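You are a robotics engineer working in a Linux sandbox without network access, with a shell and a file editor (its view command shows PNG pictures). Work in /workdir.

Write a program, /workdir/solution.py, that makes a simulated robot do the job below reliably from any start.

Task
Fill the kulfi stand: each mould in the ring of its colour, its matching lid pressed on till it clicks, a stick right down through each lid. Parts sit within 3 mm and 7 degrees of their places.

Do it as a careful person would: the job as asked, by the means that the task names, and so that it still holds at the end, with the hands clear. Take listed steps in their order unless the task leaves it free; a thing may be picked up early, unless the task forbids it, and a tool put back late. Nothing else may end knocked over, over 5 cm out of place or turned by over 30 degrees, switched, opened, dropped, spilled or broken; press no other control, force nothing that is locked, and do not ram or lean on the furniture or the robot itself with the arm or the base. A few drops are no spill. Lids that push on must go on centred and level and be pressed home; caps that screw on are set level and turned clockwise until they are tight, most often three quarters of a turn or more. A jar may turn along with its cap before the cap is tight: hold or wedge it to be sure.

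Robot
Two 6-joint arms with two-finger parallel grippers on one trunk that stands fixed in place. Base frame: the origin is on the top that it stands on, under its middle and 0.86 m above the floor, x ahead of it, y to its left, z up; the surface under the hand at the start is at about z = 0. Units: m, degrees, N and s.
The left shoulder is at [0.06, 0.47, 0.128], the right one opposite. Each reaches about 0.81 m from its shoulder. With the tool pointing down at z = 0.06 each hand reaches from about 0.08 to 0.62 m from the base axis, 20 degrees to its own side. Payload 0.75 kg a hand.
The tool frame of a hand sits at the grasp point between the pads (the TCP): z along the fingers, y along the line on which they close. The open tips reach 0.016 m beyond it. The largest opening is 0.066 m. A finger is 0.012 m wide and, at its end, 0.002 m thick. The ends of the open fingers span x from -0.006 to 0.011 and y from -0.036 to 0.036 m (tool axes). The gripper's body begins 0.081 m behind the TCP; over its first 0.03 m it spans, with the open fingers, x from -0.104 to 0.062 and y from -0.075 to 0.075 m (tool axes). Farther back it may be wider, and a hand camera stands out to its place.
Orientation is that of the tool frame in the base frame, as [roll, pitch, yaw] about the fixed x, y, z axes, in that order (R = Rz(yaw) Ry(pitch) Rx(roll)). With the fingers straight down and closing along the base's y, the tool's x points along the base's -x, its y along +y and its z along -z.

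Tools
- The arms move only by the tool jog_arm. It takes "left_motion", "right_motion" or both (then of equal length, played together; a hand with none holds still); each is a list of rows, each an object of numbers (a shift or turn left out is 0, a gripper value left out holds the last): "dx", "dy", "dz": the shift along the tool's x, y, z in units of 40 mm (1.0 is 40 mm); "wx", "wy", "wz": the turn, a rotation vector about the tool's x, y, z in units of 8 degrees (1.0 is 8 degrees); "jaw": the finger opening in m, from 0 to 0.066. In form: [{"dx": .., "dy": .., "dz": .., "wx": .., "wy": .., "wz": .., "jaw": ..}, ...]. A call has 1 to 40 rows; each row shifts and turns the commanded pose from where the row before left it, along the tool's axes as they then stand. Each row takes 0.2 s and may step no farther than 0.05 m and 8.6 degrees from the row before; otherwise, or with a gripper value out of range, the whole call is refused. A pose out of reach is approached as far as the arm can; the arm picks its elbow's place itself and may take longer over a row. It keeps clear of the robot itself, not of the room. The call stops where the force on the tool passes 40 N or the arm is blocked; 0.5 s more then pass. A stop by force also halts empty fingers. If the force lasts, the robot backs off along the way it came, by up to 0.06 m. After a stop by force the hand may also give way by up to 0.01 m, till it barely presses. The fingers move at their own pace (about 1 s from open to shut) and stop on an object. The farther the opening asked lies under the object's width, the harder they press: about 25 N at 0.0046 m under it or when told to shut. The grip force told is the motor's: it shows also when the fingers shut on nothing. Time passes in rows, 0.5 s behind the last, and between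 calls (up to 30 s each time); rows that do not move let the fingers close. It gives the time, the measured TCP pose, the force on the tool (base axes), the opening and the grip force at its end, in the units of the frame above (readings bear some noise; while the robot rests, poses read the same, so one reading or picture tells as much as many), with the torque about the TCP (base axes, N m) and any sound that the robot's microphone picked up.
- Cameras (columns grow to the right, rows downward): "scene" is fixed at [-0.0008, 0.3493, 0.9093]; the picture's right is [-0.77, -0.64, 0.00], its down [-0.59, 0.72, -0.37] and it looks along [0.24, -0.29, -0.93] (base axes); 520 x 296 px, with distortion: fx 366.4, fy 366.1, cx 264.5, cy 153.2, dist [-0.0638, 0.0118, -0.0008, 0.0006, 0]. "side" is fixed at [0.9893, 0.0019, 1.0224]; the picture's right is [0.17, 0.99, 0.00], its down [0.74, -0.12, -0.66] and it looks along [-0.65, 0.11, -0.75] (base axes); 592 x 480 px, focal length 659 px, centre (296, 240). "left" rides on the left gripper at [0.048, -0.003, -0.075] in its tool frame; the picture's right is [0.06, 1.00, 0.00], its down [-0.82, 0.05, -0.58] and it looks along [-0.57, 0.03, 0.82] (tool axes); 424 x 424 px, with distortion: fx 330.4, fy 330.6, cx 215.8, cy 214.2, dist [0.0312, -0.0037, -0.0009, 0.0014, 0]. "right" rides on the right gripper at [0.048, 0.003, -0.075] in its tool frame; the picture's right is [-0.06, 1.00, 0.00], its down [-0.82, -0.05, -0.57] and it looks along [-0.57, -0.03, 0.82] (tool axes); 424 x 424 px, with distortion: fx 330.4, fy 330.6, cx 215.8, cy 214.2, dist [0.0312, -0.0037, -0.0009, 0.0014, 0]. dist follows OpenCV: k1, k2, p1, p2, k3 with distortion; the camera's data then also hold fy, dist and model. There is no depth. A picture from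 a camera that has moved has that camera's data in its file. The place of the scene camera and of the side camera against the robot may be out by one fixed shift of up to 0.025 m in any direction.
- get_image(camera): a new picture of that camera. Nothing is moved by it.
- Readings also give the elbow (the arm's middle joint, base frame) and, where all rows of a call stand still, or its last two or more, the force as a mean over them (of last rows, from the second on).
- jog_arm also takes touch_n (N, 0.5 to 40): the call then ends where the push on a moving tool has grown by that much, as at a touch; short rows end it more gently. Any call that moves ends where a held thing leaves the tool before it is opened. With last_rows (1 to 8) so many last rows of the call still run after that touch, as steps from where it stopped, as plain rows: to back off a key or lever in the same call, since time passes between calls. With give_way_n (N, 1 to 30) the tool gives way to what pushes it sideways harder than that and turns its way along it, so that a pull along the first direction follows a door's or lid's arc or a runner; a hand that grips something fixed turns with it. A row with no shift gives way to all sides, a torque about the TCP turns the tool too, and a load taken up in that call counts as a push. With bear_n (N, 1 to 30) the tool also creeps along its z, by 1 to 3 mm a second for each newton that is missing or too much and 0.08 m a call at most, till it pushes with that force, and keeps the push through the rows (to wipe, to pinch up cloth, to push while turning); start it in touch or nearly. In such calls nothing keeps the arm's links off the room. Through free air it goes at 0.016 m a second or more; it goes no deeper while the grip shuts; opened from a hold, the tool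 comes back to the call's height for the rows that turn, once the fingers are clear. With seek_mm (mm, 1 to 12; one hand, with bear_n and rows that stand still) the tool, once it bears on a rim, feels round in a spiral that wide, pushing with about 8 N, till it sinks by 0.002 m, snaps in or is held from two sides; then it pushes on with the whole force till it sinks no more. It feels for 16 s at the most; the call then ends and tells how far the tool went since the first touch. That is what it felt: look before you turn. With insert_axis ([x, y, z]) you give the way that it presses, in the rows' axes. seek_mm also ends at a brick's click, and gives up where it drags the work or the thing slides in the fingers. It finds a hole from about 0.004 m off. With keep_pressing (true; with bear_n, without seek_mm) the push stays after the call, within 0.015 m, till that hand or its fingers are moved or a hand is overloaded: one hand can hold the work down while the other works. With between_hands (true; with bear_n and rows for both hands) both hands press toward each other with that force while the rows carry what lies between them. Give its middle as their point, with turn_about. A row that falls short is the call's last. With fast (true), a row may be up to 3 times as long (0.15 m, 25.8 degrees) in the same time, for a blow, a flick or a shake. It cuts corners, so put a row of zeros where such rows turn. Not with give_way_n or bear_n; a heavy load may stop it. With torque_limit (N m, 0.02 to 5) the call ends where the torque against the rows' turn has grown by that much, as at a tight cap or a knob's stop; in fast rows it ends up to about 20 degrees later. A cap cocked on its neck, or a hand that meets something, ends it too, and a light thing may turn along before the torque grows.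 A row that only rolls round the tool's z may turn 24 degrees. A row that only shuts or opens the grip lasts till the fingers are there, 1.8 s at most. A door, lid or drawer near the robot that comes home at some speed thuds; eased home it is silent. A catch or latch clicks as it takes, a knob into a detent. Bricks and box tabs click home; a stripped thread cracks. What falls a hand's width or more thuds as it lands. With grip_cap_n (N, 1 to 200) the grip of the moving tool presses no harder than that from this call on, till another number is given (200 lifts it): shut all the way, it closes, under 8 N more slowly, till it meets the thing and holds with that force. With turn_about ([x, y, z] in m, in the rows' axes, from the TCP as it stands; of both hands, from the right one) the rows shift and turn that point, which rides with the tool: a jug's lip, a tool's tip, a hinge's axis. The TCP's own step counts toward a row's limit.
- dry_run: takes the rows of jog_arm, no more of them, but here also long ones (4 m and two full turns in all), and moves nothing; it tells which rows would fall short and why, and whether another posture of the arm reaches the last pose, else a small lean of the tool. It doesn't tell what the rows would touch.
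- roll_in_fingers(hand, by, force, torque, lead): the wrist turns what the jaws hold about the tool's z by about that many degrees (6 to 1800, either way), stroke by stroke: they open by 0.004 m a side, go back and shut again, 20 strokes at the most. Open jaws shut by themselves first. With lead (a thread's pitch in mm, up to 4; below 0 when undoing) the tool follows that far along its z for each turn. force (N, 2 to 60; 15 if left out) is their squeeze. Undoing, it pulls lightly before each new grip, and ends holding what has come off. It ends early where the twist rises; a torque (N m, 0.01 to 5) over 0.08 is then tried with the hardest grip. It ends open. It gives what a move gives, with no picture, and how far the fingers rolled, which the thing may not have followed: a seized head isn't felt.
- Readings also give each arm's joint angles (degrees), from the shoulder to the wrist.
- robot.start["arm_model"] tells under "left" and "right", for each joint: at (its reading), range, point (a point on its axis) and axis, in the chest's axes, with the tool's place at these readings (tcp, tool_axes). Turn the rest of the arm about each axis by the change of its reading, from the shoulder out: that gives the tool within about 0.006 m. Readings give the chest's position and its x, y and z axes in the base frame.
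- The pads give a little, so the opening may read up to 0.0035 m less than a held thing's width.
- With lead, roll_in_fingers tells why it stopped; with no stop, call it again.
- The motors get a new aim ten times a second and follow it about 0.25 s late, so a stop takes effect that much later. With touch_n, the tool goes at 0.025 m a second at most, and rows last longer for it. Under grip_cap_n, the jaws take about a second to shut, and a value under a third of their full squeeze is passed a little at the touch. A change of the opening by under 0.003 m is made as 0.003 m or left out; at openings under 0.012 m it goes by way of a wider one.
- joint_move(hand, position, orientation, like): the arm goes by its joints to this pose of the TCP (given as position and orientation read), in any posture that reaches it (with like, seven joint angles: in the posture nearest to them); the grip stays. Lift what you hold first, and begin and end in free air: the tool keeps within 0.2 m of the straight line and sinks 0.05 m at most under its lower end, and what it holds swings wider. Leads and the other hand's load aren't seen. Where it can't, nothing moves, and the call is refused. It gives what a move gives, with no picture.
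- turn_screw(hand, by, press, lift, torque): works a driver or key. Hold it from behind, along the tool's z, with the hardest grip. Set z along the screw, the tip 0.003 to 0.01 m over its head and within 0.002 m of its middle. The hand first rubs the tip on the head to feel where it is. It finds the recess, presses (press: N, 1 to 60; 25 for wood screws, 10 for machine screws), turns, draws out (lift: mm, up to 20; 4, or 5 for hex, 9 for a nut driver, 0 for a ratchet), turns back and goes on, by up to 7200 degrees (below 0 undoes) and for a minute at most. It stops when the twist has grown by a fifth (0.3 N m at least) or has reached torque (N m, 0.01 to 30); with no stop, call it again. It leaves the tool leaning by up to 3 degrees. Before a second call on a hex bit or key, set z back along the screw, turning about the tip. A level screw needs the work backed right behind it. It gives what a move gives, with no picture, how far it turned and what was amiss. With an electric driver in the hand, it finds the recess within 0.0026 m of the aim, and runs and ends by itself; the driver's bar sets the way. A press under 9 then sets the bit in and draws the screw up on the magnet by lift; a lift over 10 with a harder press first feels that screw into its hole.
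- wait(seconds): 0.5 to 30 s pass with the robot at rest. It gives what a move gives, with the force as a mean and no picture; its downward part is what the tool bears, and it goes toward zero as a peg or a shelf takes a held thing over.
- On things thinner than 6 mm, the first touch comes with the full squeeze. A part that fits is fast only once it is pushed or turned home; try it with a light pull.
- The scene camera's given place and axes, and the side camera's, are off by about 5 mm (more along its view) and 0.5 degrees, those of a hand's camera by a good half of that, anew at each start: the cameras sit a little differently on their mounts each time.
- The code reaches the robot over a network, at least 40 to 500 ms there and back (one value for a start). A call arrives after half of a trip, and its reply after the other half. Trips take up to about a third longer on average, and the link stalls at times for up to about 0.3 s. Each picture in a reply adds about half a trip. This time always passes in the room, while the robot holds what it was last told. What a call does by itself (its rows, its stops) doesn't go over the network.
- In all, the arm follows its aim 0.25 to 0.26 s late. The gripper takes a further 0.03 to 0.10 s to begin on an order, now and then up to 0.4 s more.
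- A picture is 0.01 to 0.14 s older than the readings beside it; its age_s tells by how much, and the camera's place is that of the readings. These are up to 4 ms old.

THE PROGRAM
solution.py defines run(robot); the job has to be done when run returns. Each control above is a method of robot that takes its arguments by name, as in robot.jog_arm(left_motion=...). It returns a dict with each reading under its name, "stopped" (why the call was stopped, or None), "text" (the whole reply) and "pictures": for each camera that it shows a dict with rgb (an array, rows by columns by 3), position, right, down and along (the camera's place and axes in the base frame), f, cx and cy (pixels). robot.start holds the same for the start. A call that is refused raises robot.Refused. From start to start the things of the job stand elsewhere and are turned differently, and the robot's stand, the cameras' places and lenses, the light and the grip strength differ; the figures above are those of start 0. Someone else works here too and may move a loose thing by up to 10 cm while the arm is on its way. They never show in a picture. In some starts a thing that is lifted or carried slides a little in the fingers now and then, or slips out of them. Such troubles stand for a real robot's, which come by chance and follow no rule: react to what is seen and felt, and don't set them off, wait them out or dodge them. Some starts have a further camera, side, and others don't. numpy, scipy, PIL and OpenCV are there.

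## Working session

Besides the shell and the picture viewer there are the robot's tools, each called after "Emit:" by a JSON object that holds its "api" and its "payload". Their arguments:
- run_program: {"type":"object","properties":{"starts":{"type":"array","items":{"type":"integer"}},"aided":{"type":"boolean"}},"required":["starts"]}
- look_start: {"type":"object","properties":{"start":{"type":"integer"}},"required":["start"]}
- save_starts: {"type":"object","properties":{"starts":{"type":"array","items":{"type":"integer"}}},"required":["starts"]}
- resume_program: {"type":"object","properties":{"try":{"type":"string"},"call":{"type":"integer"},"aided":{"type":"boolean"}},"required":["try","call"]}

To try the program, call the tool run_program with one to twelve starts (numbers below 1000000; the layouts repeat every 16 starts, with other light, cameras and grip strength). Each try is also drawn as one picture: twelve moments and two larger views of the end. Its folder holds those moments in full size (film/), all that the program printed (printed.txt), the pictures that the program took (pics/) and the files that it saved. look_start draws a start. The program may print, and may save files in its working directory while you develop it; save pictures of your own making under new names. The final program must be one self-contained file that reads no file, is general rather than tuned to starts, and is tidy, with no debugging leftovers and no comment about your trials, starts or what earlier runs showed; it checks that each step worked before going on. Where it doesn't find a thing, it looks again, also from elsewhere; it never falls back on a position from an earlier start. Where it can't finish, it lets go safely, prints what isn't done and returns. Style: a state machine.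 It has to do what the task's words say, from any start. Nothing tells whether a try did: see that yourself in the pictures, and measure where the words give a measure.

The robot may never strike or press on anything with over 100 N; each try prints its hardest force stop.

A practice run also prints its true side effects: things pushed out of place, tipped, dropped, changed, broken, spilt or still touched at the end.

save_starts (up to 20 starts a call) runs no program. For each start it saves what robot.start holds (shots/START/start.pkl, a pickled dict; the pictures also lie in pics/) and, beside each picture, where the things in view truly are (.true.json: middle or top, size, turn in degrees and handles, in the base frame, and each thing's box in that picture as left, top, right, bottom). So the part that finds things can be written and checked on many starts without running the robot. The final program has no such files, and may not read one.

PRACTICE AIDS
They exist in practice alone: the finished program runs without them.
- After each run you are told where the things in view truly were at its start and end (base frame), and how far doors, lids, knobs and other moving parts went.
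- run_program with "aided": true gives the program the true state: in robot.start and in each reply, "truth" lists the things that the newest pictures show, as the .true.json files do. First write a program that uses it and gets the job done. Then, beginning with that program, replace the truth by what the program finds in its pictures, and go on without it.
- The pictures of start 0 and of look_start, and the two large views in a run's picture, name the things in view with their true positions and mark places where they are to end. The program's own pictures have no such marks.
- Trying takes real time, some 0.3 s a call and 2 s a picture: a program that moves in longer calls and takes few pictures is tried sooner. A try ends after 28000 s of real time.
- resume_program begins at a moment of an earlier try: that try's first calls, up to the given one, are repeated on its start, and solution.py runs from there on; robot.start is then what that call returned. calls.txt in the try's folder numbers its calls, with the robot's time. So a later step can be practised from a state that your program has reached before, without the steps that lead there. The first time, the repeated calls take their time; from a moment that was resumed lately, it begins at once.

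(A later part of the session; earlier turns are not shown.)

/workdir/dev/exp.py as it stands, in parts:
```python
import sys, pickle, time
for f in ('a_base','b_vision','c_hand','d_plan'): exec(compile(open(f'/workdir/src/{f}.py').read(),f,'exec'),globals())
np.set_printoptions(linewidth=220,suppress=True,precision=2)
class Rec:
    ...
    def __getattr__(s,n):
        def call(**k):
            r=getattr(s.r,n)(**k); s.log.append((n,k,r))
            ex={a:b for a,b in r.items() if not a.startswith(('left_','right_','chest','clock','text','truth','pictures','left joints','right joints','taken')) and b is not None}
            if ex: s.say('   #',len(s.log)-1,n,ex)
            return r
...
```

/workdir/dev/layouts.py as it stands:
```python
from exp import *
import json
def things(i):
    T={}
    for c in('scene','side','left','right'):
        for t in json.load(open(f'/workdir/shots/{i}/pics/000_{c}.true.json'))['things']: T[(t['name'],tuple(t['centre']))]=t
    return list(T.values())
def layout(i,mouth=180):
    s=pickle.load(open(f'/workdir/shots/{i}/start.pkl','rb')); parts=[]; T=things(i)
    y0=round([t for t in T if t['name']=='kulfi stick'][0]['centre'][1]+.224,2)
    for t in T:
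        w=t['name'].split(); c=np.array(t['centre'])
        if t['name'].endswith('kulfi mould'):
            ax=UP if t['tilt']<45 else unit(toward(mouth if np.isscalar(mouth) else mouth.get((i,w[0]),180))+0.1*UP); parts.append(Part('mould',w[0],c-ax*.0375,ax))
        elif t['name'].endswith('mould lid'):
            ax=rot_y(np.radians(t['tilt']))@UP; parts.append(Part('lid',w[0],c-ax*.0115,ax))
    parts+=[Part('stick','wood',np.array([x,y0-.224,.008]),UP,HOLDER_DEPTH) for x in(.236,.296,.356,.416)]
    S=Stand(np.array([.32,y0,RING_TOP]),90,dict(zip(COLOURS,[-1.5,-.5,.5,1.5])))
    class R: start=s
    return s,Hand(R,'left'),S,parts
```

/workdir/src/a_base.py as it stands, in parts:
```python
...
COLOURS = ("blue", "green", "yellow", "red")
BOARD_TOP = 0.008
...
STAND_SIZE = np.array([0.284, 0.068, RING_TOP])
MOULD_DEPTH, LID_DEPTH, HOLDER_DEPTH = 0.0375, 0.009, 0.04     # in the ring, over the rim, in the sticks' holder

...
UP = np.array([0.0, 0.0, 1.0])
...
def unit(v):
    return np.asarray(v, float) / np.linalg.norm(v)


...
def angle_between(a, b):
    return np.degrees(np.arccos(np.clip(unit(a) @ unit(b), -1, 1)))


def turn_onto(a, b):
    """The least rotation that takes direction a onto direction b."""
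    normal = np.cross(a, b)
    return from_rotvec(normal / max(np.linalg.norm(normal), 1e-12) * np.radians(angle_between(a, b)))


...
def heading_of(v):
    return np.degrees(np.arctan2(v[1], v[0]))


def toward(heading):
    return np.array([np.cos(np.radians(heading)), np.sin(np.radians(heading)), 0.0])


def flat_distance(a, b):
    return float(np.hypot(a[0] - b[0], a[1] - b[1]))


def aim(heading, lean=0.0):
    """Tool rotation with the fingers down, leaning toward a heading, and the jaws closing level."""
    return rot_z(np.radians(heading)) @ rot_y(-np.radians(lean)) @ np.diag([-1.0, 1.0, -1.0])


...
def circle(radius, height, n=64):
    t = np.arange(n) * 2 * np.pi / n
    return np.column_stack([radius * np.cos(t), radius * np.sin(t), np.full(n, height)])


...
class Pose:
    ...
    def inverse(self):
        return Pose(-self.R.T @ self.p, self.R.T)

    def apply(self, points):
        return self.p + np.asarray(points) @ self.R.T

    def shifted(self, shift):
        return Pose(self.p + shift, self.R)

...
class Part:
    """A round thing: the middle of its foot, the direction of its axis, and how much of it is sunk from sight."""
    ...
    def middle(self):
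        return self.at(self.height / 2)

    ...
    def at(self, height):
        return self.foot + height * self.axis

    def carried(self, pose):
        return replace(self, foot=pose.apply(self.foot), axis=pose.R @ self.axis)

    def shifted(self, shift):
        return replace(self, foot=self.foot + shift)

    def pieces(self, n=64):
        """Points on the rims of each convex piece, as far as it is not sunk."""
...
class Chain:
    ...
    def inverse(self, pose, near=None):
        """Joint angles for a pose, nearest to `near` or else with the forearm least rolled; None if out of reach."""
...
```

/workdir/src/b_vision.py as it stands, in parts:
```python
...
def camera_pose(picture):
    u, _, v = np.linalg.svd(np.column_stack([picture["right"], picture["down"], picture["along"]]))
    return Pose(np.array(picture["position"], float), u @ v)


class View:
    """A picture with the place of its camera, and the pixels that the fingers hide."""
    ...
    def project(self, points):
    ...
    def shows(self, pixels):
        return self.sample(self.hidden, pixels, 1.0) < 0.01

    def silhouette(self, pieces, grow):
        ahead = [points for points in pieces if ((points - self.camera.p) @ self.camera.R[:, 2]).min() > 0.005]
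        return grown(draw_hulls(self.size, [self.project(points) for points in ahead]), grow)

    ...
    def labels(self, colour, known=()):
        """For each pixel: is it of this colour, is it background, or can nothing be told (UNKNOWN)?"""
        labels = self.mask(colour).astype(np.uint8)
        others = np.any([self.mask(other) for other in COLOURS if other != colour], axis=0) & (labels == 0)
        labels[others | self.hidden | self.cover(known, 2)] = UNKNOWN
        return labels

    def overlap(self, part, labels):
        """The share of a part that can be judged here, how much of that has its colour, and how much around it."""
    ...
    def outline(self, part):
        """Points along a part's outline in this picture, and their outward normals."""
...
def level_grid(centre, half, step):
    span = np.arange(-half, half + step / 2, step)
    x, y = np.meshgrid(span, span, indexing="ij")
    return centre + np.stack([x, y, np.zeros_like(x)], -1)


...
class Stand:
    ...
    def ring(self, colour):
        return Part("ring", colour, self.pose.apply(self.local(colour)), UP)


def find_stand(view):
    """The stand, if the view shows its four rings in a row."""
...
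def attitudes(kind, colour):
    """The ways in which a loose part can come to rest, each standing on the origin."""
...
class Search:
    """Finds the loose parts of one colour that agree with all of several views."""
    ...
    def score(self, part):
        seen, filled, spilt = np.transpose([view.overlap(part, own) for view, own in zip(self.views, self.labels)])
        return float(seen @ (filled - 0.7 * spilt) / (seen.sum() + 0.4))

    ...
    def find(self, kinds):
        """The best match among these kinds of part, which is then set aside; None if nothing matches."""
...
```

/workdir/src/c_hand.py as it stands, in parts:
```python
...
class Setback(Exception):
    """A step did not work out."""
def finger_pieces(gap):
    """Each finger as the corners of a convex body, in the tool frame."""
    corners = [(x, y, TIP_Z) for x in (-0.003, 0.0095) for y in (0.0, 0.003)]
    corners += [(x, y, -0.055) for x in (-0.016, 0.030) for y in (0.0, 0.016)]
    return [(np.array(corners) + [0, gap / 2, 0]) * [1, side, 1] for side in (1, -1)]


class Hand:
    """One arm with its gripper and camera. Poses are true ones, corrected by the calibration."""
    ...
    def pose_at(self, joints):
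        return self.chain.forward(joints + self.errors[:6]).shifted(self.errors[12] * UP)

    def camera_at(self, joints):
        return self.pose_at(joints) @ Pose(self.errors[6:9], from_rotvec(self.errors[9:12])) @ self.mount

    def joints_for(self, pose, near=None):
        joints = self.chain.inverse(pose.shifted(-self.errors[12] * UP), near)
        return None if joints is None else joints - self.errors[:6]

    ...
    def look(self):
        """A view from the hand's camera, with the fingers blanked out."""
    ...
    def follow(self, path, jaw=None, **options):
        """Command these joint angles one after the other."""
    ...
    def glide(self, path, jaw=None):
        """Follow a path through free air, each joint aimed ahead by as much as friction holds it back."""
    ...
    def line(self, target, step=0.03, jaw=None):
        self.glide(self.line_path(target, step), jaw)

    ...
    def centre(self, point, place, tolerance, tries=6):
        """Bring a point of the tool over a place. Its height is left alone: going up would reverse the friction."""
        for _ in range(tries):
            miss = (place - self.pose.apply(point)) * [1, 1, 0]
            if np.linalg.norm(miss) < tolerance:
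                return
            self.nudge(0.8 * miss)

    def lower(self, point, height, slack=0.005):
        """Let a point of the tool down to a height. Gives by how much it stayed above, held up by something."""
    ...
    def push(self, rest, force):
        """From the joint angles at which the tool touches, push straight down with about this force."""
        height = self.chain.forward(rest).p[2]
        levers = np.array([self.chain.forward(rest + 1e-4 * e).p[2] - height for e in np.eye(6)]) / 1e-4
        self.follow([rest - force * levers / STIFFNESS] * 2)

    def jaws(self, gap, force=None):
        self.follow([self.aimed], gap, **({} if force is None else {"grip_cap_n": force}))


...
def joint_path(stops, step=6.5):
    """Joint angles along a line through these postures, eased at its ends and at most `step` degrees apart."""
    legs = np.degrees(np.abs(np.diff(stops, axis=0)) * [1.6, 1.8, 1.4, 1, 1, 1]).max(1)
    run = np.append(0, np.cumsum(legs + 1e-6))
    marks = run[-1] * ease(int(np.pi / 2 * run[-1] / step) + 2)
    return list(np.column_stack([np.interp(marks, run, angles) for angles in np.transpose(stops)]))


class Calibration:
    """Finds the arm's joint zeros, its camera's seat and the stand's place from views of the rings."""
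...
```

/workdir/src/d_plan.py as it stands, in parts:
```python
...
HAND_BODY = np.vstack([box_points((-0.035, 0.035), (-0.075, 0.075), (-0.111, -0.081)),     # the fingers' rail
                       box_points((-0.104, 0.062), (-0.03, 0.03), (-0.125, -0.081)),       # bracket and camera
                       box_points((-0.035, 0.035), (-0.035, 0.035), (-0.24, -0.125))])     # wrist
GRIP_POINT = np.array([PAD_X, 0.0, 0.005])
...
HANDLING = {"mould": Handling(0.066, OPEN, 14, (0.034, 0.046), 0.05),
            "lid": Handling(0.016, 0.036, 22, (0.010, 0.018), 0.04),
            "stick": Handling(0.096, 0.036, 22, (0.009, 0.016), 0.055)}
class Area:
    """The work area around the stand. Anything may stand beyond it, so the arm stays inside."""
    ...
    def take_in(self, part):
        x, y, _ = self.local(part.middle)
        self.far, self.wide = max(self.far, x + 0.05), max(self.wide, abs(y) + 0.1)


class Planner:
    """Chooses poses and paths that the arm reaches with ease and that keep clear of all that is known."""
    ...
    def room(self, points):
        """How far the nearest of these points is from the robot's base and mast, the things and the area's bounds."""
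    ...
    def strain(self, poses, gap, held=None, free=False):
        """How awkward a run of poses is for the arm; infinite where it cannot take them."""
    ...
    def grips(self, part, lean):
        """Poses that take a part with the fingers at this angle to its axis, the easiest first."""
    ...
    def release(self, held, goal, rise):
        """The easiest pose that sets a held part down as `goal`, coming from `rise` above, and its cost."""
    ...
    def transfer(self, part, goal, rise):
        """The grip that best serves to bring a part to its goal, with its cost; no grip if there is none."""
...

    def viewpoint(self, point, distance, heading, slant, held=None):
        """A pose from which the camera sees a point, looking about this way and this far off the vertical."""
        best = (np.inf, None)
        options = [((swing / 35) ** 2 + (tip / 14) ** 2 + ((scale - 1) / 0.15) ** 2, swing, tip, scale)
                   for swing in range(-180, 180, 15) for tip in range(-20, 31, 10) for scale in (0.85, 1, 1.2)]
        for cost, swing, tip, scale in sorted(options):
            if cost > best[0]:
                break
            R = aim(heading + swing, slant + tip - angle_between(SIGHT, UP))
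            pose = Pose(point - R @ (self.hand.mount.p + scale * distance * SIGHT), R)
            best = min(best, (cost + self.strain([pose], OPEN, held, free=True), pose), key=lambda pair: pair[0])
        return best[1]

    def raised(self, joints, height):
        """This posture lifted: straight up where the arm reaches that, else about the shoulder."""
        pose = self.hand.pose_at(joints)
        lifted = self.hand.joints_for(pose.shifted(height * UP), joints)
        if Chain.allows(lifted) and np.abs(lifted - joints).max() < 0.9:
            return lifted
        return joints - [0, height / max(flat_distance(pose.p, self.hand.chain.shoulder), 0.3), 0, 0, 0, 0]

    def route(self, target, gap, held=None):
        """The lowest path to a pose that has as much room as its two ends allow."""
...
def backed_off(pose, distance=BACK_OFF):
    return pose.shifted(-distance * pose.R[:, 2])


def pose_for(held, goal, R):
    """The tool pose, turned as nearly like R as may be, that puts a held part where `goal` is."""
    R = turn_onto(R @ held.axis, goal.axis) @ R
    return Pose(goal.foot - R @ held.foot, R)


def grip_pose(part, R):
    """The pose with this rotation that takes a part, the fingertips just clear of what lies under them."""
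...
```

```bash
cd /workdir && cat > src/e_job.py <<'E'
# ------------------------------------------------------------------------------------------ job

KINDS = ("mould", "lid", "stick")
DEPTH = {"mould": MOULD_DEPTH, "lid": LID_DEPTH, "stick": STICK_DEPTH}
HOVER = 0.025
MOST_TRIES = 6

# Where the camera looks, from the stand's middle (away from the robot, and to the worker's side),
# then which way it looks and how far off the vertical.
TOUR = [(0.02, 0.0, 0, 18), (0.05, 0.15, 40, 22), (-0.10, 0.14, -70, 10), (-0.14, -0.02, -140, 18),
        (-0.08, -0.19, -105, 40), (0.04, -0.20, -70, 42), (0.08, -0.08, -20, 20), (0.0, 0.04, 90, 15)]


class State(Enum):
    PREPARE = auto()
    SURVEY = auto()
    CHOOSE = auto()
    APPROACH = auto()
    GRIP = auto()
    CARRY = auto()
    SET_DOWN = auto()
    CHECK = auto()
    PRESS = auto()
    RECOVER = auto()
    FINISH = auto()
    END = auto()


class Job:
    """The state machine. A step is a kind of part and the colour of the ring that it goes to."""

    def __init__(self, robot):
        self.robot = robot
        self.hand = self.stand = self.area = self.calibration = None
        self.loose, self.holders = [], []
        self.seated, self.clicked, self.tries = {}, set(), Counter()
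        self.step = self.part = self.grip = self.held = self.release = self.spot = None
        self.surveyed = False

    def run(self):
        handlers = {State.PREPARE: self.prepare, State.SURVEY: self.survey, State.CHOOSE: self.choose,
                    State.APPROACH: self.approach, State.GRIP: self.take, State.CARRY: self.carry,
                    State.SET_DOWN: self.set_down, State.CHECK: self.check, State.PRESS: self.press,
                    State.RECOVER: self.recover, State.FINISH: self.finish}
        state, setbacks = State.PREPARE, 0
        while state is not State.END:
            try:
                state = handlers[state]()
            except (Setback, self.robot.Refused) as reason:
                print(f"{state.name.lower()}: {reason}")
                setbacks += 1
                hopeless = self.area is None or setbacks > 30
                state = State.END if state is State.FINISH else State.FINISH if hopeless else State.RECOVER
        missing = [f"the {kind} at the {colour} ring" for kind in KINDS for colour in COLOURS
                   if not self.done((kind, colour))]
        print("Not done: " + ", ".join(missing) if missing else "The stand is filled.")

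    # ------------------------------------------------------------------------ what is known

    def done(self, step):
        return step in self.seated and (step[0] != "lid" or step in self.clicked)

    def below(self, step):
        """The ring and the parts that a step's part goes onto."""
        kind, colour = step
        return [self.stand.ring(colour)] + [self.seated.get((other, colour)) for other in KINDS[:KINDS.index(kind)]]

    def mouth(self, step):
        base = self.below(step)[-1]
        return base.at(base.height)

    def seat(self, step):
        """The step's part as it is to end."""
        kind, colour = step
        return Part(kind, "wood" if kind == "stick" else colour, self.mouth(step) - DEPTH[kind] * UP, UP,
                    0.0 if kind == "lid" else DEPTH[kind])

    def in_place(self, part, step):
        seat = self.seat(step)
        mark = part.at(DEPTH[part.kind]) - seat.at(DEPTH[part.kind])
        return np.hypot(*mark[:2]) < 0.003 and part.tilt < 5 and mark[2] < (0.0042 if part.kind == "lid" else 0.0025)

    def alike(self, part):
        """The known things that share a part's colour."""
        rings = [self.stand.ring(colour) for colour in COLOURS]
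        return [other for other in rings + self.loose + list(self.seated.values())
                if other.colour == part.colour and other.kind != part.kind]

    def planner(self, spare=()):
        parts = [part for part in self.loose + list(self.seated.values()) if part not in spare]
        return Planner(self.hand, self.area, parts, self.holders)

    def travel(self, pose, jaw=None):
        self.hand.glide(self.planner().route(pose, self.hand.gap if jaw is None else jaw, self.held), jaw)

    def look_at(self, point, distance, heading, slant):
        pose = self.planner().viewpoint(point, distance, heading, slant, self.held)
        if pose is None:
            raise Setback("no place to look from")
        self.travel(pose, OPEN if self.held is None else None)
        return self.hand.look()

    def examine(self, views, step):
        """The step's part, if the views show it in or on its seat."""
        seat = self.seat(step)
        search = Search(views, seat.colour, [part for part in self.below(step) if part.kind != "mould"], self.area)
        guess = max((replace(seat.shifted(rise * UP), sunk=max(seat.sunk - rise, 0.0))
                     for rise in np.arange(0, DEPTH[seat.kind], 0.006)), key=search.score)
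        shift = (0.0007, 0.0007, 0.004) if seat.kind == "stick" else (0.003, 0.003, 0.001)
        fit = fit_part(views, guess, shift, 1.0 if seat.kind == "stick" else 4.0, (10, 7, 4, 3, 2),
                       [part for part in self.below(step) if part.colour == seat.colour])
        return fit.part if fit.quality > 0.5 and search.score(fit.part) > 0.3 else None

    # ------------------------------------------------------------------------------- states

    def prepare(self):
        """Find the stand, choose the arm that is nearer to it, and send the other one out of the way."""
        hands = [Hand(self.robot, side) for side in ("left", "right")]
        self.stand = first_stand(self.robot, hands)
        self.hand, idle = sorted(hands, key=lambda hand: flat_distance(hand.chain.shoulder, self.stand.centre))
        park(idle)
        self.area, self.calibration = Area(self.stand), Calibration(self.hand, self.stand)
        return State.SURVEY

    def survey(self):
        """Look over the whole work area, and find out anew what is seated and where the rest lies."""
        views, side = [], self.hand.chain.sign
        swing = 25 * ((self.tries["survey"] + 1) % 3 - 1)
        self.tries["survey"] += 1
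        for across, along, heading, slant in TOUR:
            point = self.area.pose.apply([across, along * side, 0.04])
            views.append(self.look_at(point, 0.3, (heading + swing) * side, slant))
            if not self.seated:
                self.calibration.add(views[-1])
        self.area = Area(self.stand)
        self.loose = []
        for colour in COLOURS:
            self.review(views, colour)
        for colour in (*COLOURS, "wood"):
            known = [part for part in self.loose + list(self.seated.values()) if part.colour == colour]
            wanted = [kind for kind in KINDS for ring in COLOURS
                      if colour == ("wood" if kind == "stick" else ring)]
            for part in known:
                wanted.remove(part.kind)
            search = Search(views, colour, known + [self.stand.ring(colour)] if colour in COLOURS else known, self.area)
            while wanted and (part := search.find(set(wanted))):
                wanted.remove(part.kind)
                self.loose.append(part)
        for part in self.loose:
            self.area.take_in(part)
        self.holders = self.holders or [part.foot for part in self.loose if part.kind == "stick" and part.tilt < 10]
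        self.surveyed = True
        return State.CHOOSE

    def review(self, views, colour):
        """Settle what the views show at one ring."""
        for kind in KINDS:
            step = (kind, colour)
            if step in self.seated:
                part = self.seated[step]
                seen, filled, _ = np.transpose([view.overlap(part, view.labels(part.colour)) for view in views])
                if seen @ filled >= 0.5 * seen.sum():
                    continue
                for lost in KINDS[KINDS.index(kind):]:
                    self.seated.pop((lost, colour), None)
                    self.clicked.discard((lost, colour))
            part = self.examine(views, step) if self.tries[step] else None
            if part is not None and self.in_place(part, step):
                self.seated[step] = part
                continue
            self.loose += [] if part is None else [part]
            return

    def choose(self):
        """Take up the next step: all moulds first, upright ones before lying ones, then lids, then sticks."""
        for kind in KINDS:
            steps = [(kind, colour) for colour in COLOURS if not self.done((kind, colour))
                     and self.tries[kind, colour] < MOST_TRIES
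                     and all(self.done((other, colour)) for other in KINDS[:KINDS.index(kind)])]
            pairs = [(step, part) for step in steps
                     for part in ([self.seated[step]] if step in self.seated else self.loose)
                     if part.kind == kind and part.colour in ("wood", step[1])]
            if pairs:
                self.step, self.part = min(pairs, key=self.urgency)
                self.tries[self.step] += 1
                self.surveyed = False
                return State.PRESS if self.step in self.seated else State.APPROACH
            if steps:
                self.tries.update(steps * 2)
                return State.SURVEY
        return State.FINISH if self.surveyed else State.SURVEY

    def urgency(self, pair):
        step, part = pair
        return (self.tries[step] // 2, part.tilt > 45, flat_distance(self.mouth(step), self.hand.chain.shoulder),
                -flat_distance(part.foot, self.hand.chain.shoulder))

    def approach(self):
        """Plan a grip, go to it, and see that the part is still there."""
        part, seat = self.part, self.seat(self.step)
        planner = self.planner([part, *self.below(self.step)])
        self.grip, self.spot = planner.errand(part, seat, DEPTH[part.kind] + HOVER)
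        self.travel(backed_off(self.grip), OPEN)
        view = self.hand.look()
        if not self.still_there(view, part):
            return State.SURVEY
        fit = fit_part([view], part, (0.002, 0.002, 0.0007), 1.5, (12, 8, 5, 3, 2), self.alike(part))
        if fit.quality > 0.6:
            self.loose[self.loose.index(part)] = self.part = fit.part
            self.grip = grip_pose(fit.part, turn_onto(part.axis, fit.part.axis) @ self.grip.R) or self.grip
        return State.GRIP

    def still_there(self, view, part):
        seen, filled, _ = view.overlap(part, view.labels(part.colour))
        return seen < 0.15 or filled > (0.5 if part.kind == "stick" else 0.7)

    def take(self):
        """Close in on the part, grip it and lift it."""
        hand, part, handling = self.hand, self.part, HANDLING[self.part.kind]
        hand.line(backed_off(self.grip, 0.028), 0.015)
        if not self.still_there(hand.look(), part):
            raise Setback(f"the {part.name} is no longer there")
        hand.line(self.grip, 0.008, handling.opening)
        hand.centre(GRIP_POINT, self.grip.apply(GRIP_POINT), 0.0015, 2)
        hand.jaws(0.0, handling.force)
        if not handling.hold[0] < hand.gap < handling.hold[1]:
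            raise Setback(f"the {part.name} is not between the fingers")
        held = part.carried(hand.pose.inverse())
        self.held = replace(held, foot=held.foot * [1, 0, 1], axis=unit(held.axis * [1, 0, 1]), sunk=0.0)
        self.loose.remove(part)
        hand.line(hand.pose.shifted(max(handling.lift, part.sunk + 0.015) * UP), 0.012)
        return State.CARRY

    def measure_held(self, view):
        """How the part lies in the fingers, as this view shows it."""
        pose, handling = self.hand.pose, HANDLING[self.held.kind]
        if not handling.hold[0] < self.hand.gap < handling.hold[1]:
            raise Setback(f"the {self.held.name} has left the fingers")
        guess = self.held.carried(pose)
        fits = [fit_part([view], guess, shift, tilt, reaches, self.alike(guess))
                for shift, tilt, reaches in ((0.0015, 3, (8, 5, 3, 2)), (0.005, 10, (30, 20, 12, 8, 5, 3, 2)))]
        fit = max(fits, key=lambda fit: fit.quality + 0.1 * (fit is fits[0]))
        return fit.part.carried(pose.inverse()) if fit.quality > 0.5 else self.held

    def carry(self):
        """Bring the part beside its goal, where one view shows both."""
        goal = self.spot or self.seat(self.step)
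        rise = HOVER + (0.0 if self.spot else DEPTH[goal.kind])
        cost, self.release = self.planner(self.below(self.step)).release(self.held, goal, rise)
        if cost == np.inf:
            raise Setback(f"the {goal.name} cannot be set down as it is held")
        hover = self.release.shifted(rise * UP)
        aside = hover.shifted(0.06 * unit(hover.R[:, 0] * [1, 1, 0]) + 0.01 * UP)
        self.travel(aside if self.planner().strain([aside], self.hand.gap, self.held, free=True) < np.inf else hover)
        view = self.hand.look()
        self.held = self.measure_held(view)
        self.release = pose_for(self.held, goal, self.release.R)
        return State.SET_DOWN

    def set_down(self):
        """Centre the part over its goal, let it down and let go."""
        hand, held, goal = self.hand, self.held, self.spot or self.seat(self.step)
        depth = 0.0 if self.spot else DEPTH[goal.kind]
        self.travel(self.release.shifted((depth + HOVER) * UP))
        hand.line(self.release.shifted((depth + 0.004) * UP), 0.008)
        seen = self.measure_held(hand.look())
        hand.centre(held.foot, goal.foot, 0.0006 if goal.kind != "mould" else 0.0012)
        for height in sorted({max(depth - 0.007, 0.0), 0.0}, reverse=True):
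            if hand.lower(held.foot, goal.foot[2] + height + 0.001 * (goal.kind == "lid")) > 0.004:
                break
        hand.jaws(HANDLING[goal.kind].opening)
        self.held = None
        hand.line(backed_off(hand.pose, 0.04), 0.015)
        if self.spot:
            self.loose.append(self.spot)
            return State.SURVEY
        self.seated[self.step] = goal
        return State.CHECK

    def check(self):
        """Look at the part that has just been set down or pressed."""
        seat = self.seat(self.step)
        heading = heading_of(-self.hand.pose.R[:, 0])
        view = self.look_at(seat.at(seat.height - 0.01), 0.18, heading, 38)
        part = self.examine([view], self.step)
        if part is None or not self.in_place(part, self.step):
            self.loose.append(self.seated.pop(self.step))
            self.clicked.discard(self.step)
            return State.SURVEY
        self.seated[self.step] = part
        return State.CHOOSE if self.done(self.step) else State.PRESS

    def press(self):
        """Press a lid with a fingertip on each side of its boss, harder and harder till it clicks."""
        hand, lid = self.hand, self.seated[self.step]
        poses = self.planner([lid, *self.below(self.step)]).grips(replace(lid, axis=UP), 0)
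        if not poses:
            raise Setback(f"the {lid.name} cannot be reached")
        pose = poses[0][1]
        self.travel(pose.shifted(0.03 * UP), 0.028)
        hand.line(pose.shifted(0.002 * UP), 0.008)
        hand.centre(GRIP_POINT, pose.apply(GRIP_POINT), 0.001, 3)
        hand.lower(GRIP_POINT, pose.apply(GRIP_POINT)[2] - 0.002, 0.002)
        rest = hand.aimed
        for force in range(6, 35, 4):
            hand.push(rest, force)
            if hand.reply.get("heard") or hand.force[2] > 31:
                break
        self.clicked.add(self.step)
        hand.follow([rest])
        hand.line(hand.pose.shifted(0.04 * UP), 0.015)
        return State.CHECK

    def recover(self):
        """After a setback: go on with a part that is still held, else let go, draw back and look anew."""
        hand = self.hand
        hold = (0, 0) if self.held is None else HANDLING[self.held.kind].hold
        self.tries[self.step] += self.held is not None
        if hold[0] < hand.gap < hold[1] and self.tries[self.step] < MOST_TRIES:
            hand.line(hand.pose.shifted(0.03 * UP), 0.015)
            return State.CARRY
        self.held = None
        hand.jaws(min(hand.gap + 0.025, OPEN))
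        hand.glide(joint_path([hand.joints, self.planner().raised(hand.joints, 0.06)]))
        return State.SURVEY

    def finish(self):
        if self.area is not None:
            self.travel(self.planner().viewpoint(self.stand.centre, 0.32, 0, 30))
        return State.END


def park(hand):
    """Lift a hand and take it to its own side, high over everything."""
    target = Pose(np.array([0.3, 0.46 * hand.chain.sign, 0.3]), aim(0))
    if hand.pose.p[2] < 0.28:
        hand.line(Pose(hand.pose.p * [1, 1, 0] + 0.28 * UP, hand.pose.R))
    hand.glide(joint_path([hand.joints, hand.joints_for(target)]))


def first_stand(robot, hands):
    """Look for the stand: from the fixed cameras, again with the arms out of the way, then from the hands."""
    def views():
        fixed = [name for name in ("scene", "side") if name in robot.start["pictures"]]
        for name in fixed:
            yield View(robot.start["pictures"][name], camera_pose(robot.start["pictures"][name]))
        for hand in hands:
            park(hand)
        for name in fixed:
            picture = robot.get_image(camera=name)["pictures"][name]
            yield View(picture, camera_pose(picture))
        for hand in hands:
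            for y, heading in ((0.4, -30), (0.3, -60), (0.15, -30), (0.1, -90)):
                pose = Pose(np.array([0.25, y * hand.chain.sign, 0.28]), aim(heading * hand.chain.sign, -10))
                hand.glide(joint_path([hand.joints, hand.joints_for(pose)]))
                yield hand.look()
            park(hand)

    for view in views():
        if (stand := find_stand(view)) is not None:
            return stand
    raise Setback("the stand was not found")


def run(robot):
    Job(robot).run()
E
python3 - <<'E'
a=open('/workdir/src/a_base.py').read()
a=a.replace("MOULD_DEPTH, LID_DEPTH, HOLDER_DEPTH = 0.0375, 0.009, 0.04     # in the ring, over the rim, in the sticks' holder",
"MOULD_DEPTH, LID_DEPTH, STICK_DEPTH = 0.0375, 0.009, 0.0805     # how far each goes into or over what takes it\nHOLDER_DEPTH = 0.04                                             # how deep the sticks stand in their holder")
open('/workdir/src/a_base.py','w').write(a)
d=open('/workdir/src/d_plan.py').read()
d=d.replace('''    def viewpoint(self''','''    def errand(self, part, seat, rise):
        """A grip for a part; and, where no grip serves its seat, a spot to lay it down on for a second grip."""
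        cost, grip = self.transfer(part, seat, rise)
        if cost < (9 if part.kind == "mould" else 16):
            return grip, None
        for spot in self.spots(part)[:12]:
            onward, _ = self.transfer(spot, seat, rise)
            if onward < 6 and (first := self.transfer(part, spot, 0.03)[1]) is not None:
                return first, spot
        if grip is None:
            raise Setback(f"the {part.name} cannot be reached")
        return grip, None

    def spots(self, part):
        """Free places on the board for a part, lying or standing as it does now; the roomiest first."""
        lying = part.tilt > 45 and part.kind != "lid"
        spots = []
        for resting in attitudes(part.kind, part.colour):
            if (80 < resting.tilt < 90) if lying else resting.tilt < 1:
                for x, y in ((x, y) for x in (-0.095, 0.095) for y in np.arange(-0.15, 0.22, 0.04)):
                    spot = resting.shifted(self.area.pose.apply([x, y, BOARD_TOP]) - resting.middle * [1, 1, 0])
                    spots.append((min(self.room(np.vstack(spot.pieces(10))), 0.03) - 0.05 * x, spot))
        return [spot for _, spot in sorted(spots, key=lambda pair: -pair[0])]

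    def viewpoint(self''')
open('/workdir/src/d_plan.py','w').write(d)
E
cat > dev/hooks.py <<'E'


# ---- development hooks (never part of the final program)
import pickle as _pk, time as _tm, traceback as _tb
np.set_printoptions(linewidth=220, suppress=True, precision=1)
class _Rec:
    def __init__(s, robot):
        s.r = robot; s.start = robot.start; s.Refused = robot.Refused; s.log = [('start', {}, robot.start)]; s.f = open('log.txt', 'w'); s.clock = 0
    def __getattr__(s, n):
        def call(**k):
            r = getattr(s.r, n)(**k); s.log.append((n, k, {a: b for a, b in r.items() if a != 'text'})); s.clock = r.get('clock', s.clock)
            ex = {a: b for a, b in r.items() if not a.startswith(('left_', 'right_', 'chest', 'clock', 'text', 'truth', 'pictures', 'left joints', 'right joints', 'taken')) and b is not None}
            if ex: say('   #', n, ex)
            return r
        return call
RB = JOB = None
def say(*a):
    if RB: print(f'{len(RB.log)-1:3d} {RB.clock:4.0f}', *a, file=RB.f); RB.f.flush()
def _pr(p): return 'None' if p is None else f'{p.name} mid {p.middle*1000} ax {p.axis*57.3}'
def _true(p):
    r = next((r for n, k, r in RB.log[::-1] if n == 'get_image'), RB.start)
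    name = {'mould': f'{p.colour} kulfi mould', 'lid': f'{p.colour} mould lid', 'stick': 'kulfi stick'}.get(p.kind)
    ts = [t for t in r.get('truth', []) if t['name'] == name]
    if not ts or JOB.stand is None: return ''
    off = np.append(JOB.stand.centre[:2] - [0.32, round(JOB.stand.centre[1] * 20) / 20], 0)
    t = min(ts, key=lambda t: np.linalg.norm(t['centre'] - p.middle))
    return f"| err {(p.middle - off - t['centre'])*1000} tilt {p.tilt:.0f}/{t['tilt']}"
def _annotate(view, parts, tag, scale=2):
    im = cv2.resize(view.rgb[..., ::-1].astype(np.uint8), None, fx=scale, fy=scale, interpolation=cv2.INTER_CUBIC)
    for c in cv2.findContours(cv2.resize(view.hidden.astype(np.uint8), None, fx=scale, fy=scale), cv2.RETR_LIST, cv2.CHAIN_APPROX_NONE)[0]: cv2.drawContours(im, [c], 0, (90, 90, 90), 1)
    for p in parts:
        if p is None or ((p.middle - view.camera.p) @ view.camera.R[:, 2]) < 0.02: continue
        for q in view.project(view.outline(p)[0])[::2]: cv2.circle(im, tuple(np.round(((q + 0.5) * scale - 0.5) * 8).astype(int).tolist()), 8, (255, 255, 255), -1, cv2.LINE_AA, 3)
    cv2.putText(im, f'{view.n} {tag}', (8, 28), 0, 0.9, (0, 255, 255), 2)
    cv2.imwrite(f'a{view.n:03d}_{tag}.jpg', im)
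_STATE = ['']; _VIEWS = []
def _wrap(cls, name, after):
    f = getattr(cls, name)
    def g(self, *a, **k):
        r = f(self, *a, **k); after(self, r, *a, **k); return r
    setattr(cls, name, g)
def _looked(h, v): v.n = len(RB.log) - 1; _VIEWS.append(v); del _VIEWS[:-12]
_wrap(Hand, 'look', _looked)
def _pose(P):
    z = P.R[:, 2]; hd = heading_of(np.cross(P.R[:, 1], UP)); return f"{P.p*1000} hd {hd:.0f} ln {np.degrees(np.arctan2(z@toward(hd),-z[2])):.0f}"
def _moved(h, r, path, jaw=None, **o):
    if h is JOB.hand: say('     mv', len(path), _pose(h.pose), 'lead', (h.pose_at(h.aimed).p - h.pose.p) * 1000, 'F', h.force, 'gap %.1f' % (h.gap * 1000), 'q', np.degrees(h.joints).round().astype(int).tolist() if len(path) > 8 else '')
_wrap(Hand, 'follow', _moved)
_wrap(Hand, 'lower', lambda h, r, point, height, *a: say('    lowered: left %.1f' % (r * 1000), 'point', h.pose.apply(point) * 1000))
_wrap(Hand, 'centre', lambda h, r, point, place, *a: say('    centred: miss', (h.pose.apply(point) - place) * 1000))
_wrap(Calibration, 'add', lambda c, r, v: say('    cal', r, 'err %.2f' % c.error if c.views else '', np.degrees(c.hand.errors[:6]), c.hand.errors[6:9] * 1000, 'z %.1f' % (c.hand.errors[12] * 1e3), c.stand.centre * 1000, '%.2f' % c.stand.heading))
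_fit_part = fit_part
def fit_part(views, guess, *a, **k):
    f = _fit_part(views, guess, *a, **k)
    if len(views) == 1:
        say('    fit', _pr(f.part), 'moved', (f.part.middle - guess.middle) * 1000, 'seen %.2f q %.2f' % (f.seen, f.quality), _true(f.part)); _annotate(views[0], [f.part], _STATE[0])
    return f
def _still(j, r, view, part):
    say('    still', r, np.array(view.overlap(part, view.labels(part.colour))) * 100)
    if not r or _STATE[0] == 'take': _annotate(view, [part], _STATE[0])
_wrap(Job, 'still_there', _still)
def _state(name):
    f = getattr(Job, name)
    def g(self):
        _STATE[0] = name; t = _tm.process_time()
        if name != 'choose': say(name.upper(), self.step, self.tries[self.step])
        r = f(self)
        if name == 'survey':
            for p in self.loose: say('  loose', _pr(p), _true(p))
            say('  seated', [k for k in self.seated], 'cpu %.1f' % (_tm.process_time() - t))
            for v in _VIEWS[-len(TOUR):]: _annotate(v, self.loose + list(self.seated.values()), 'survey')
        return r
    setattr(Job, name, g)
for _n in ('prepare', 'survey', 'choose', 'approach', 'take', 'carry', 'set_down', 'check', 'press', 'recover', 'finish'): _state(_n)
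_print = print
def print(*a, **k):
    _print(*a, **k)
    if 'file' not in k: say('!!!', *a)
def run(robot):
    global RB, JOB
    RB = _Rec(robot); JOB = Job(RB)
    try: JOB.run()
    except Exception: say(_tb.format_exc()); raise
    finally: _pk.dump(RB.log, open('log.pkl', 'wb'))
E
cat > build.sh <<'E'
#!/bin/sh
# build.sh [dev]  -> solution.py
cd /workdir && python3 - "$1" <<'P'
import sys,glob
text="\n\n\n".join(open(f).read().strip("\n") for f in sorted(glob.glob("src/*.py")))+"\n"
if sys.argv[1]=="dev": text+=open("dev/hooks.py").read()
open("solution.py","w").write(text); compile(text,"solution.py","exec"); print(len(text.splitlines()),"lines")
P
E
chmod +x build.sh && ./build.sh dev && sed -i "s/'c_hand','d_plan')/'c_hand','d_plan','e_job')/" dev/exp.py
cd dev && cat > t_tour.py <<'E'
from layouts import *
out=[]
for i in(14,0,10):
    s,H,S,parts=layout(i); A=Area(S); Pl=Planner(H,A,[]); G=level_grid(np.array([.32,S.centre[1],.02]),.36,.004); n=np.zeros(G.shape[:2])
    for across,along,heading,slant in TOUR:
        P=Pl.viewpoint(A.pose.apply([across,along,.04]),.3,heading,slant); path=Pl.route(P,OPEN); H.joints=path[-1]
        v=View(s['pictures']['left'],H.camera_at(H.joints)); v.hidden=v.silhouette([H.pose.apply(p) for p in finger_pieces(OPEN)],7)
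        n+=v.shows(v.project(G)); print(i,heading,slant,P.p*1000,round(heading_of(-P.R[:,0])),np.degrees(H.joints).round(),len(path),'minz %.0f maxx %.0f'%(min(H.pose_at(q).p[2] for q in path)*1e3,max(H.pose_at(q).apply(HAND_BODY)[:,0].max() for q in path)*1e3))
    im=cv2.applyColorMap(np.uint8(np.minimum(n,5)*50),cv2.COLORMAP_VIRIDIS); im=cv2.resize(im,None,fx=2,fy=2,interpolation=0)
    for p in parts: cv2.circle(im,(int((p.middle[1]-G[0,0,1])*500),int((p.middle[0]-G[0,0,0])*500)),5,(0,0,255),-1)
    out.append(im)
cv2.imwrite('/tmp/a.png',np.hstack(out))
E
python3 t_tour.py
```

```text
1463 lines
14 0 18 [280.02 152.8  242.13] 0 [ 51.  10.  76.   8. 101.  52.] 6 minz 231 maxx 450
14 40 22 [311.56 254.62 237.46] 40 [37. -5. 94.  6. 92. 77.] 8 minz 237 maxx 426
14 -70 10 [211.94 320.34 248.51] -70 [ 50. -16. 105.  -6. 109. -21.] 25 minz 237 maxx 421
14 -140 18 [227.75 166.41 242.13] -140 [ 67.  -1.  89. -10.  95. -74.] 14 minz 242 maxx 309
14 -105 40 [276.7   86.13 204.95] -105 [ 57.  11.  82.   9.  80. -49.] 7 minz 205 maxx 364
14 -70 42 [315.77  79.7  200.26] -70 [ 55.  12.  80.   3.  74. -15.] 10 minz 200 maxx 391
14 -20 20 [338.    95.55 239.92] -20 [ 51.  30.  44.   5. 113.  33.] 14 minz 201 maxx 462
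14 90 15 [317.2  140.68 245.  ] 90 [ 48.   4.  83.   9.  83. 137.] 27 minz 240 maxx 462
0 0 18 [279.94 202.64 242.17] 0 [ 46.   2.  85.   8. 100.  47.] 11 minz 242 maxx 460
0 40 22 [311.6  304.44 237.48] 40 [ 29. -10.  99.   6.  93.  69.] 8 minz 237 maxx 426
0 -70 10 [211.76 370.35 248.56] -70 [ 43. -23. 111.  -9. 109. -29.] 25 minz 238 maxx 421
0 -140 18 [227.7  216.59 242.17] -140 [ 63.  -9.  98. -10.  93. -77.] 13 minz 242 maxx 310
0 -105 40 [276.56 136.26 204.95] -105 [ 53.   3.  92.   9.  79. -54.] 7 minz 205 maxx 364
0 -70 42 [315.59 129.73 200.26] -70 [ 51.   4.  91.   5.  72. -20.] 10 minz 200 maxx 391
0 -20 20 [337.87 145.42 239.95] -20 [ 48.  20.  61.   4. 107.  29.] 13 minz 201 maxx 462
0 90 15 [317.36 190.6  245.03] 90 [ 42.  -2.  91.  10.  83. 132.] 26 minz 240 maxx 462
10 0 18 [280.2  302.77 242.13] 0 [ 33. -10.  99.   6. 100.  34.] 6 minz 242 maxx 405
10 40 22 [311.72 404.72 237.46] 40 [ 11. -16. 106.   5.  95.  51.] 10 minz 237 maxx 427
10 -70 10 [211.97 470.16 248.48] -70 [ 19. -33. 118. -15. 106. -54.] 27 minz 238 maxx 421
10 -140 18 [227.59 316.31 242.13] -140 [ 52. -25. 113. -11.  93. -89.] 14 minz 242 maxx 313
10 -105 40 [276.62 235.98 205.01] -105 [ 41. -11. 107.  10.  79. -66.] 8 minz 205 maxx 364
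10 -70 42 [315.8  229.54 200.33] -70 [ 39.  -9. 106.   7.  71. -32.] 10 minz 200 maxx 392
10 -20 20 [338.16 245.46 239.92] -20 [ 37.   5.  82.   3. 101.  18.] 14 minz 201 maxx 463
10 90 15 [317.23 290.86 244.98] 90 [ 27. -13. 102.  12.  85. 117.] 25 minz 240 maxx 463
```

View /tmp/a.png

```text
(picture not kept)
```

```bash
cd /workdir/dev && cat > t_tour2.py <<'E'
from layouts import *
import itertools
L=[layout(i) for i in(14,10)]
cands=list(itertools.product((-.16,-.08,0,.08),(-.2,-.1,0,.1,.2),range(-180,180,45),(12,28)))
fixed=[(-0.05,-0.19,-105,40),(0.05,-0.19,-70,40),(0.0,0.0,0,18)]
cov={}; ring={}
for c in fixed+cands:
    res=[]; rr=[]
    for s,H,S,parts in L:
        A=Area(S); Pl=Planner(H,A,[]); R=aim(c[2],c[3]-angle_between(SIGHT,UP)); P=Pose(A.pose.apply([c[0],c[1],.04])-R@(H.mount.p+.33*SIGHT),R)
        if Pl.strain([P],OPEN,free=True)>1.2: res=None; break
        H.joints=H.joints_for(P); G=level_grid(np.array([.30,S.centre[1],.02]),.34,.02)[4:-4]
        v=View(s['pictures']['left'],H.camera_at(H.joints)); v.hidden=v.silhouette([H.pose.apply(p) for p in finger_pieces(OPEN)],7)
        res.append(np.mean([v.shows(v.project(G+d)) for d in([.02,0,0],[-.02,0,0],[0,.02,0],[0,-.02,0])],0)**2*(np.linalg.norm(G-v.camera.p,axis=-1)<.5))
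        rr.append(sum(v.shows(v.project(S.ring(k).pieces(12)[0])).all() for k in COLOURS))
    if res: cov[c]=np.array(res); ring[c]=min(rr)
print(len(cov),[c in cov for c in fixed])
def val(cs):
    n=sum(cov[c] for c in cs); return -(np.maximum(2.6-n,0)**2).mean()+0.01*sum(min(ring[c],3) for c in cs)
rng=np.random.default_rng(0); keys=list(cov); best=None
for t in range(8):
    cs=[keys[k] for k in rng.choice(len(keys),5)]
    for it in range(4):
        for k in range(5): cs[k]=max(keys,key=lambda c:val(fixed+cs[:k]+[c]+cs[k+1:]))
    print(round(val(fixed+cs),3),[(c,int(ring[c])) for c in sorted(cs,key=lambda c:c[2])])
E
python3 t_tour2.py
```

```text
201 [True, True, True]
-0.638 [((0.08, 0, -90, 12), 2), ((-0.16, 0.2, -90, 12), 1), ((-0.16, -0.1, -90, 12), 1), ((0, 0.2, 0, 12), 0), ((-0.16, 0.2, 0, 12), 1)]
-0.638 [((0.08, 0, -90, 12), 2), ((-0.16, 0.2, -90, 12), 1), ((-0.16, -0.1, -90, 12), 1), ((-0.16, 0.2, 0, 12), 1), ((0, 0.2, 0, 12), 0)]
-0.638 [((-0.16, 0.2, -90, 12), 1), ((-0.16, -0.1, -90, 12), 1), ((0.08, 0, -90, 12), 2), ((-0.16, 0.2, 0, 12), 1), ((0, 0.2, 0, 12), 0)]
-0.636 [((0, -0.1, -180, 12), 1), ((-0.16, -0.1, -90, 12), 1), ((-0.16, 0.2, 0, 12), 1), ((-0.08, 0.2, 0, 12), 0), ((0, 0.2, 0, 12), 0)]
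-0.636 [((0, -0.1, -180, 12), 1), ((-0.16, -0.1, -90, 12), 1), ((-0.16, 0.2, 0, 12), 1), ((-0.08, 0.2, 0, 12), 0), ((0, 0.2, 0, 12), 0)]
-0.638 [((-0.16, 0.2, -90, 12), 1), ((-0.16, -0.1, -90, 12), 1), ((0.08, 0, -90, 12), 2), ((-0.16, 0.2, 0, 12), 1), ((0, 0.2, 0, 12), 0)]
-0.636 [((0, -0.1, -180, 12), 1), ((-0.16, -0.1, -90, 12), 1), ((-0.08, 0.2, 0, 12), 0), ((-0.16, 0.2, 0, 12), 1), ((0, 0.2, 0, 12), 0)]
-0.638 [((-0.16, -0.1, -90, 12), 1), ((-0.16, 0.2, -90, 12), 1), ((0.08, 0, -90, 12), 2), ((0, 0.2, 0, 12), 0), ((-0.16, 0.2, 0, 12), 1)]
```

```bash
cd /workdir/dev && python3 - <<'E'
t=open('t_tour2.py').read()
t=t.replace("(-.16,-.08,0,.08),(-.2,-.1,0,.1,.2),range(-180,180,45),(12,28)","(-.2,-.14,-.08,0,.08),(-.18,-.09,0,.09,.18),range(-180,180,30),(5,20,35)")
t=t.replace("fixed=[(-0.05,-0.19,-105,40),(0.05,-0.19,-70,40),(0.0,0.0,0,18)]","fixed=[(0.0,0.0,0,20)]")
t=t.replace(".33*SIGHT",".32*SIGHT")
t=t.replace("        rr.append(","        st.append([v.shows(v.project(np.array([p.at(.1),p.at(.07),p.at(.115)]))).all() and angle_between(v.camera.p-p.at(.1),UP)>25 and abs((v.camera.p-p.at(.1))[1]/(v.camera.p-p.at(.1))[2])>.45 for p in parts if p.kind=='stick'])\n        rr.append(")
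t=t.replace("res=[]; rr=[]","res=[]; rr=[]; st=[]").replace("ring[c]=min(rr)","ring[c]=min(rr); stick[c]=np.array(st,float)").replace("cov={}; ring={}","cov={}; ring={}; stick={}")
t=t.replace("def val(cs):\n    n=sum(cov[c] for c in cs); return -(np.maximum(2.6-n,0)**2).mean()+0.01*sum(min(ring[c],3) for c in cs)",
"G=level_grid(np.array([.30,0,.02]),.34,.02)[4:-4]; W=np.where((G[...,0]>.09)&(G[...,0]<.51)&(np.abs(G[...,1])<.26),1,.1)\ndef val(cs):\n    n=sum(cov[c] for c in cs); return -(W*np.maximum(2.8-n,0)**2).mean()+0.012*sum(min(ring[c],3)*(ring[c]>1) for c in cs)-.1*(np.maximum(3-sum(stick[c] for c in cs),0)**2).mean()")
t=t.replace("len(keys),5)","len(keys),8)").replace("range(5): cs","range(8): cs").replace("for t in range(8)","for t in range(5)")
t+="""    n=sum(cov[c] for c in fixed+cs); print('   inner min',n[:,W==1].min(),'below 1.5:',(n[:,W==1]<1.5).mean().round(3),'outer <0.7:',(n[:,W<1]<.7).mean().round(3),sum(stick[c] for c in fixed+cs).ravel())
"""
open('t_tour2.py','w').write(t)
E
time python3 t_tour2.py
```

```text
564 [True]
0.084 [((0, -0.09, -90, 20), 2), ((-0.08, 0, -90, 20), 3), ((0.08, 0.18, -90, 5), 3), ((-0.2, -0.09, -90, 20), 0), ((0, -0.09, -60, 20), 3), ((-0.14, 0.18, -30, 5), 3), ((-0.14, 0.18, -30, 5), 3), ((-0.08, -0.09, 0, 5), 2)]
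   inner min 1.5625 below 1.5: 0.0 outer <0.7: 0.165 [3. 3. 3. 3. 3. 3. 3. 3.]
0.089 [((0, -0.09, -150, 5), 2), ((-0.08, 0, -90, 20), 3), ((0.08, 0.18, -90, 5), 3), ((0, -0.09, -60, 20), 3), ((-0.14, 0.09, -60, 35), 3), ((-0.14, 0.18, -30, 5), 3), ((-0.08, 0.09, 0, 5), 2), ((-0.08, -0.18, 90, 5), 3)]
   inner min 1.0 below 1.5: 0.017 outer <0.7: 0.251 [3. 4. 3. 3. 3. 4. 3. 3.]
0.076 [((0.08, 0, -90, 20), 2), ((0, -0.09, -90, 20), 2), ((-0.2, 0, -30, 35), 3), ((-0.14, 0.18, -30, 5), 3), ((-0.14, 0.18, -30, 5), 3), ((-0.08, -0.09, 0, 5), 2), ((-0.2, -0.18, 0, 20), 2), ((0, 0.09, 60, 5), 3)]
   inner min 1.125 below 1.5: 0.002 outer <0.7: 0.202 [3. 3. 3. 3. 3. 3. 3. 3.]
0.08 [((-0.08, 0, -90, 20), 3), ((0.08, 0, -90, 20), 2), ((-0.08, 0.18, -90, 5), 3), ((0, -0.09, -60, 20), 3), ((-0.14, 0.18, -30, 5), 3), ((-0.08, 0.09, 0, 5), 2), ((-0.14, -0.18, 30, 5), 3), ((-0.08, -0.09, 30, 5), 4)]
   inner min 1.0 below 1.5: 0.004 outer <0.7: 0.274 [3. 3. 3. 3. 3. 3. 3. 3.]
0.076 [((0, -0.09, -150, 5), 2), ((0, -0.09, -120, 20), 3), ((0, -0.09, -90, 20), 2), ((0, -0.09, -60, 20), 3), ((-0.14, 0.18, -30, 35), 3), ((-0.08, 0.18, 0, 5), 1), ((-0.08, 0.09, 0, 5), 2), ((-0.14, -0.09, 0, 5), 3)]
   inner min 1.25 below 1.5: 0.004 outer <0.7: 0.246 [3. 4. 3. 3. 3. 4. 3. 3.]
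real	0m12.493s
user	0m10.556s
sys	0m1.520s
```

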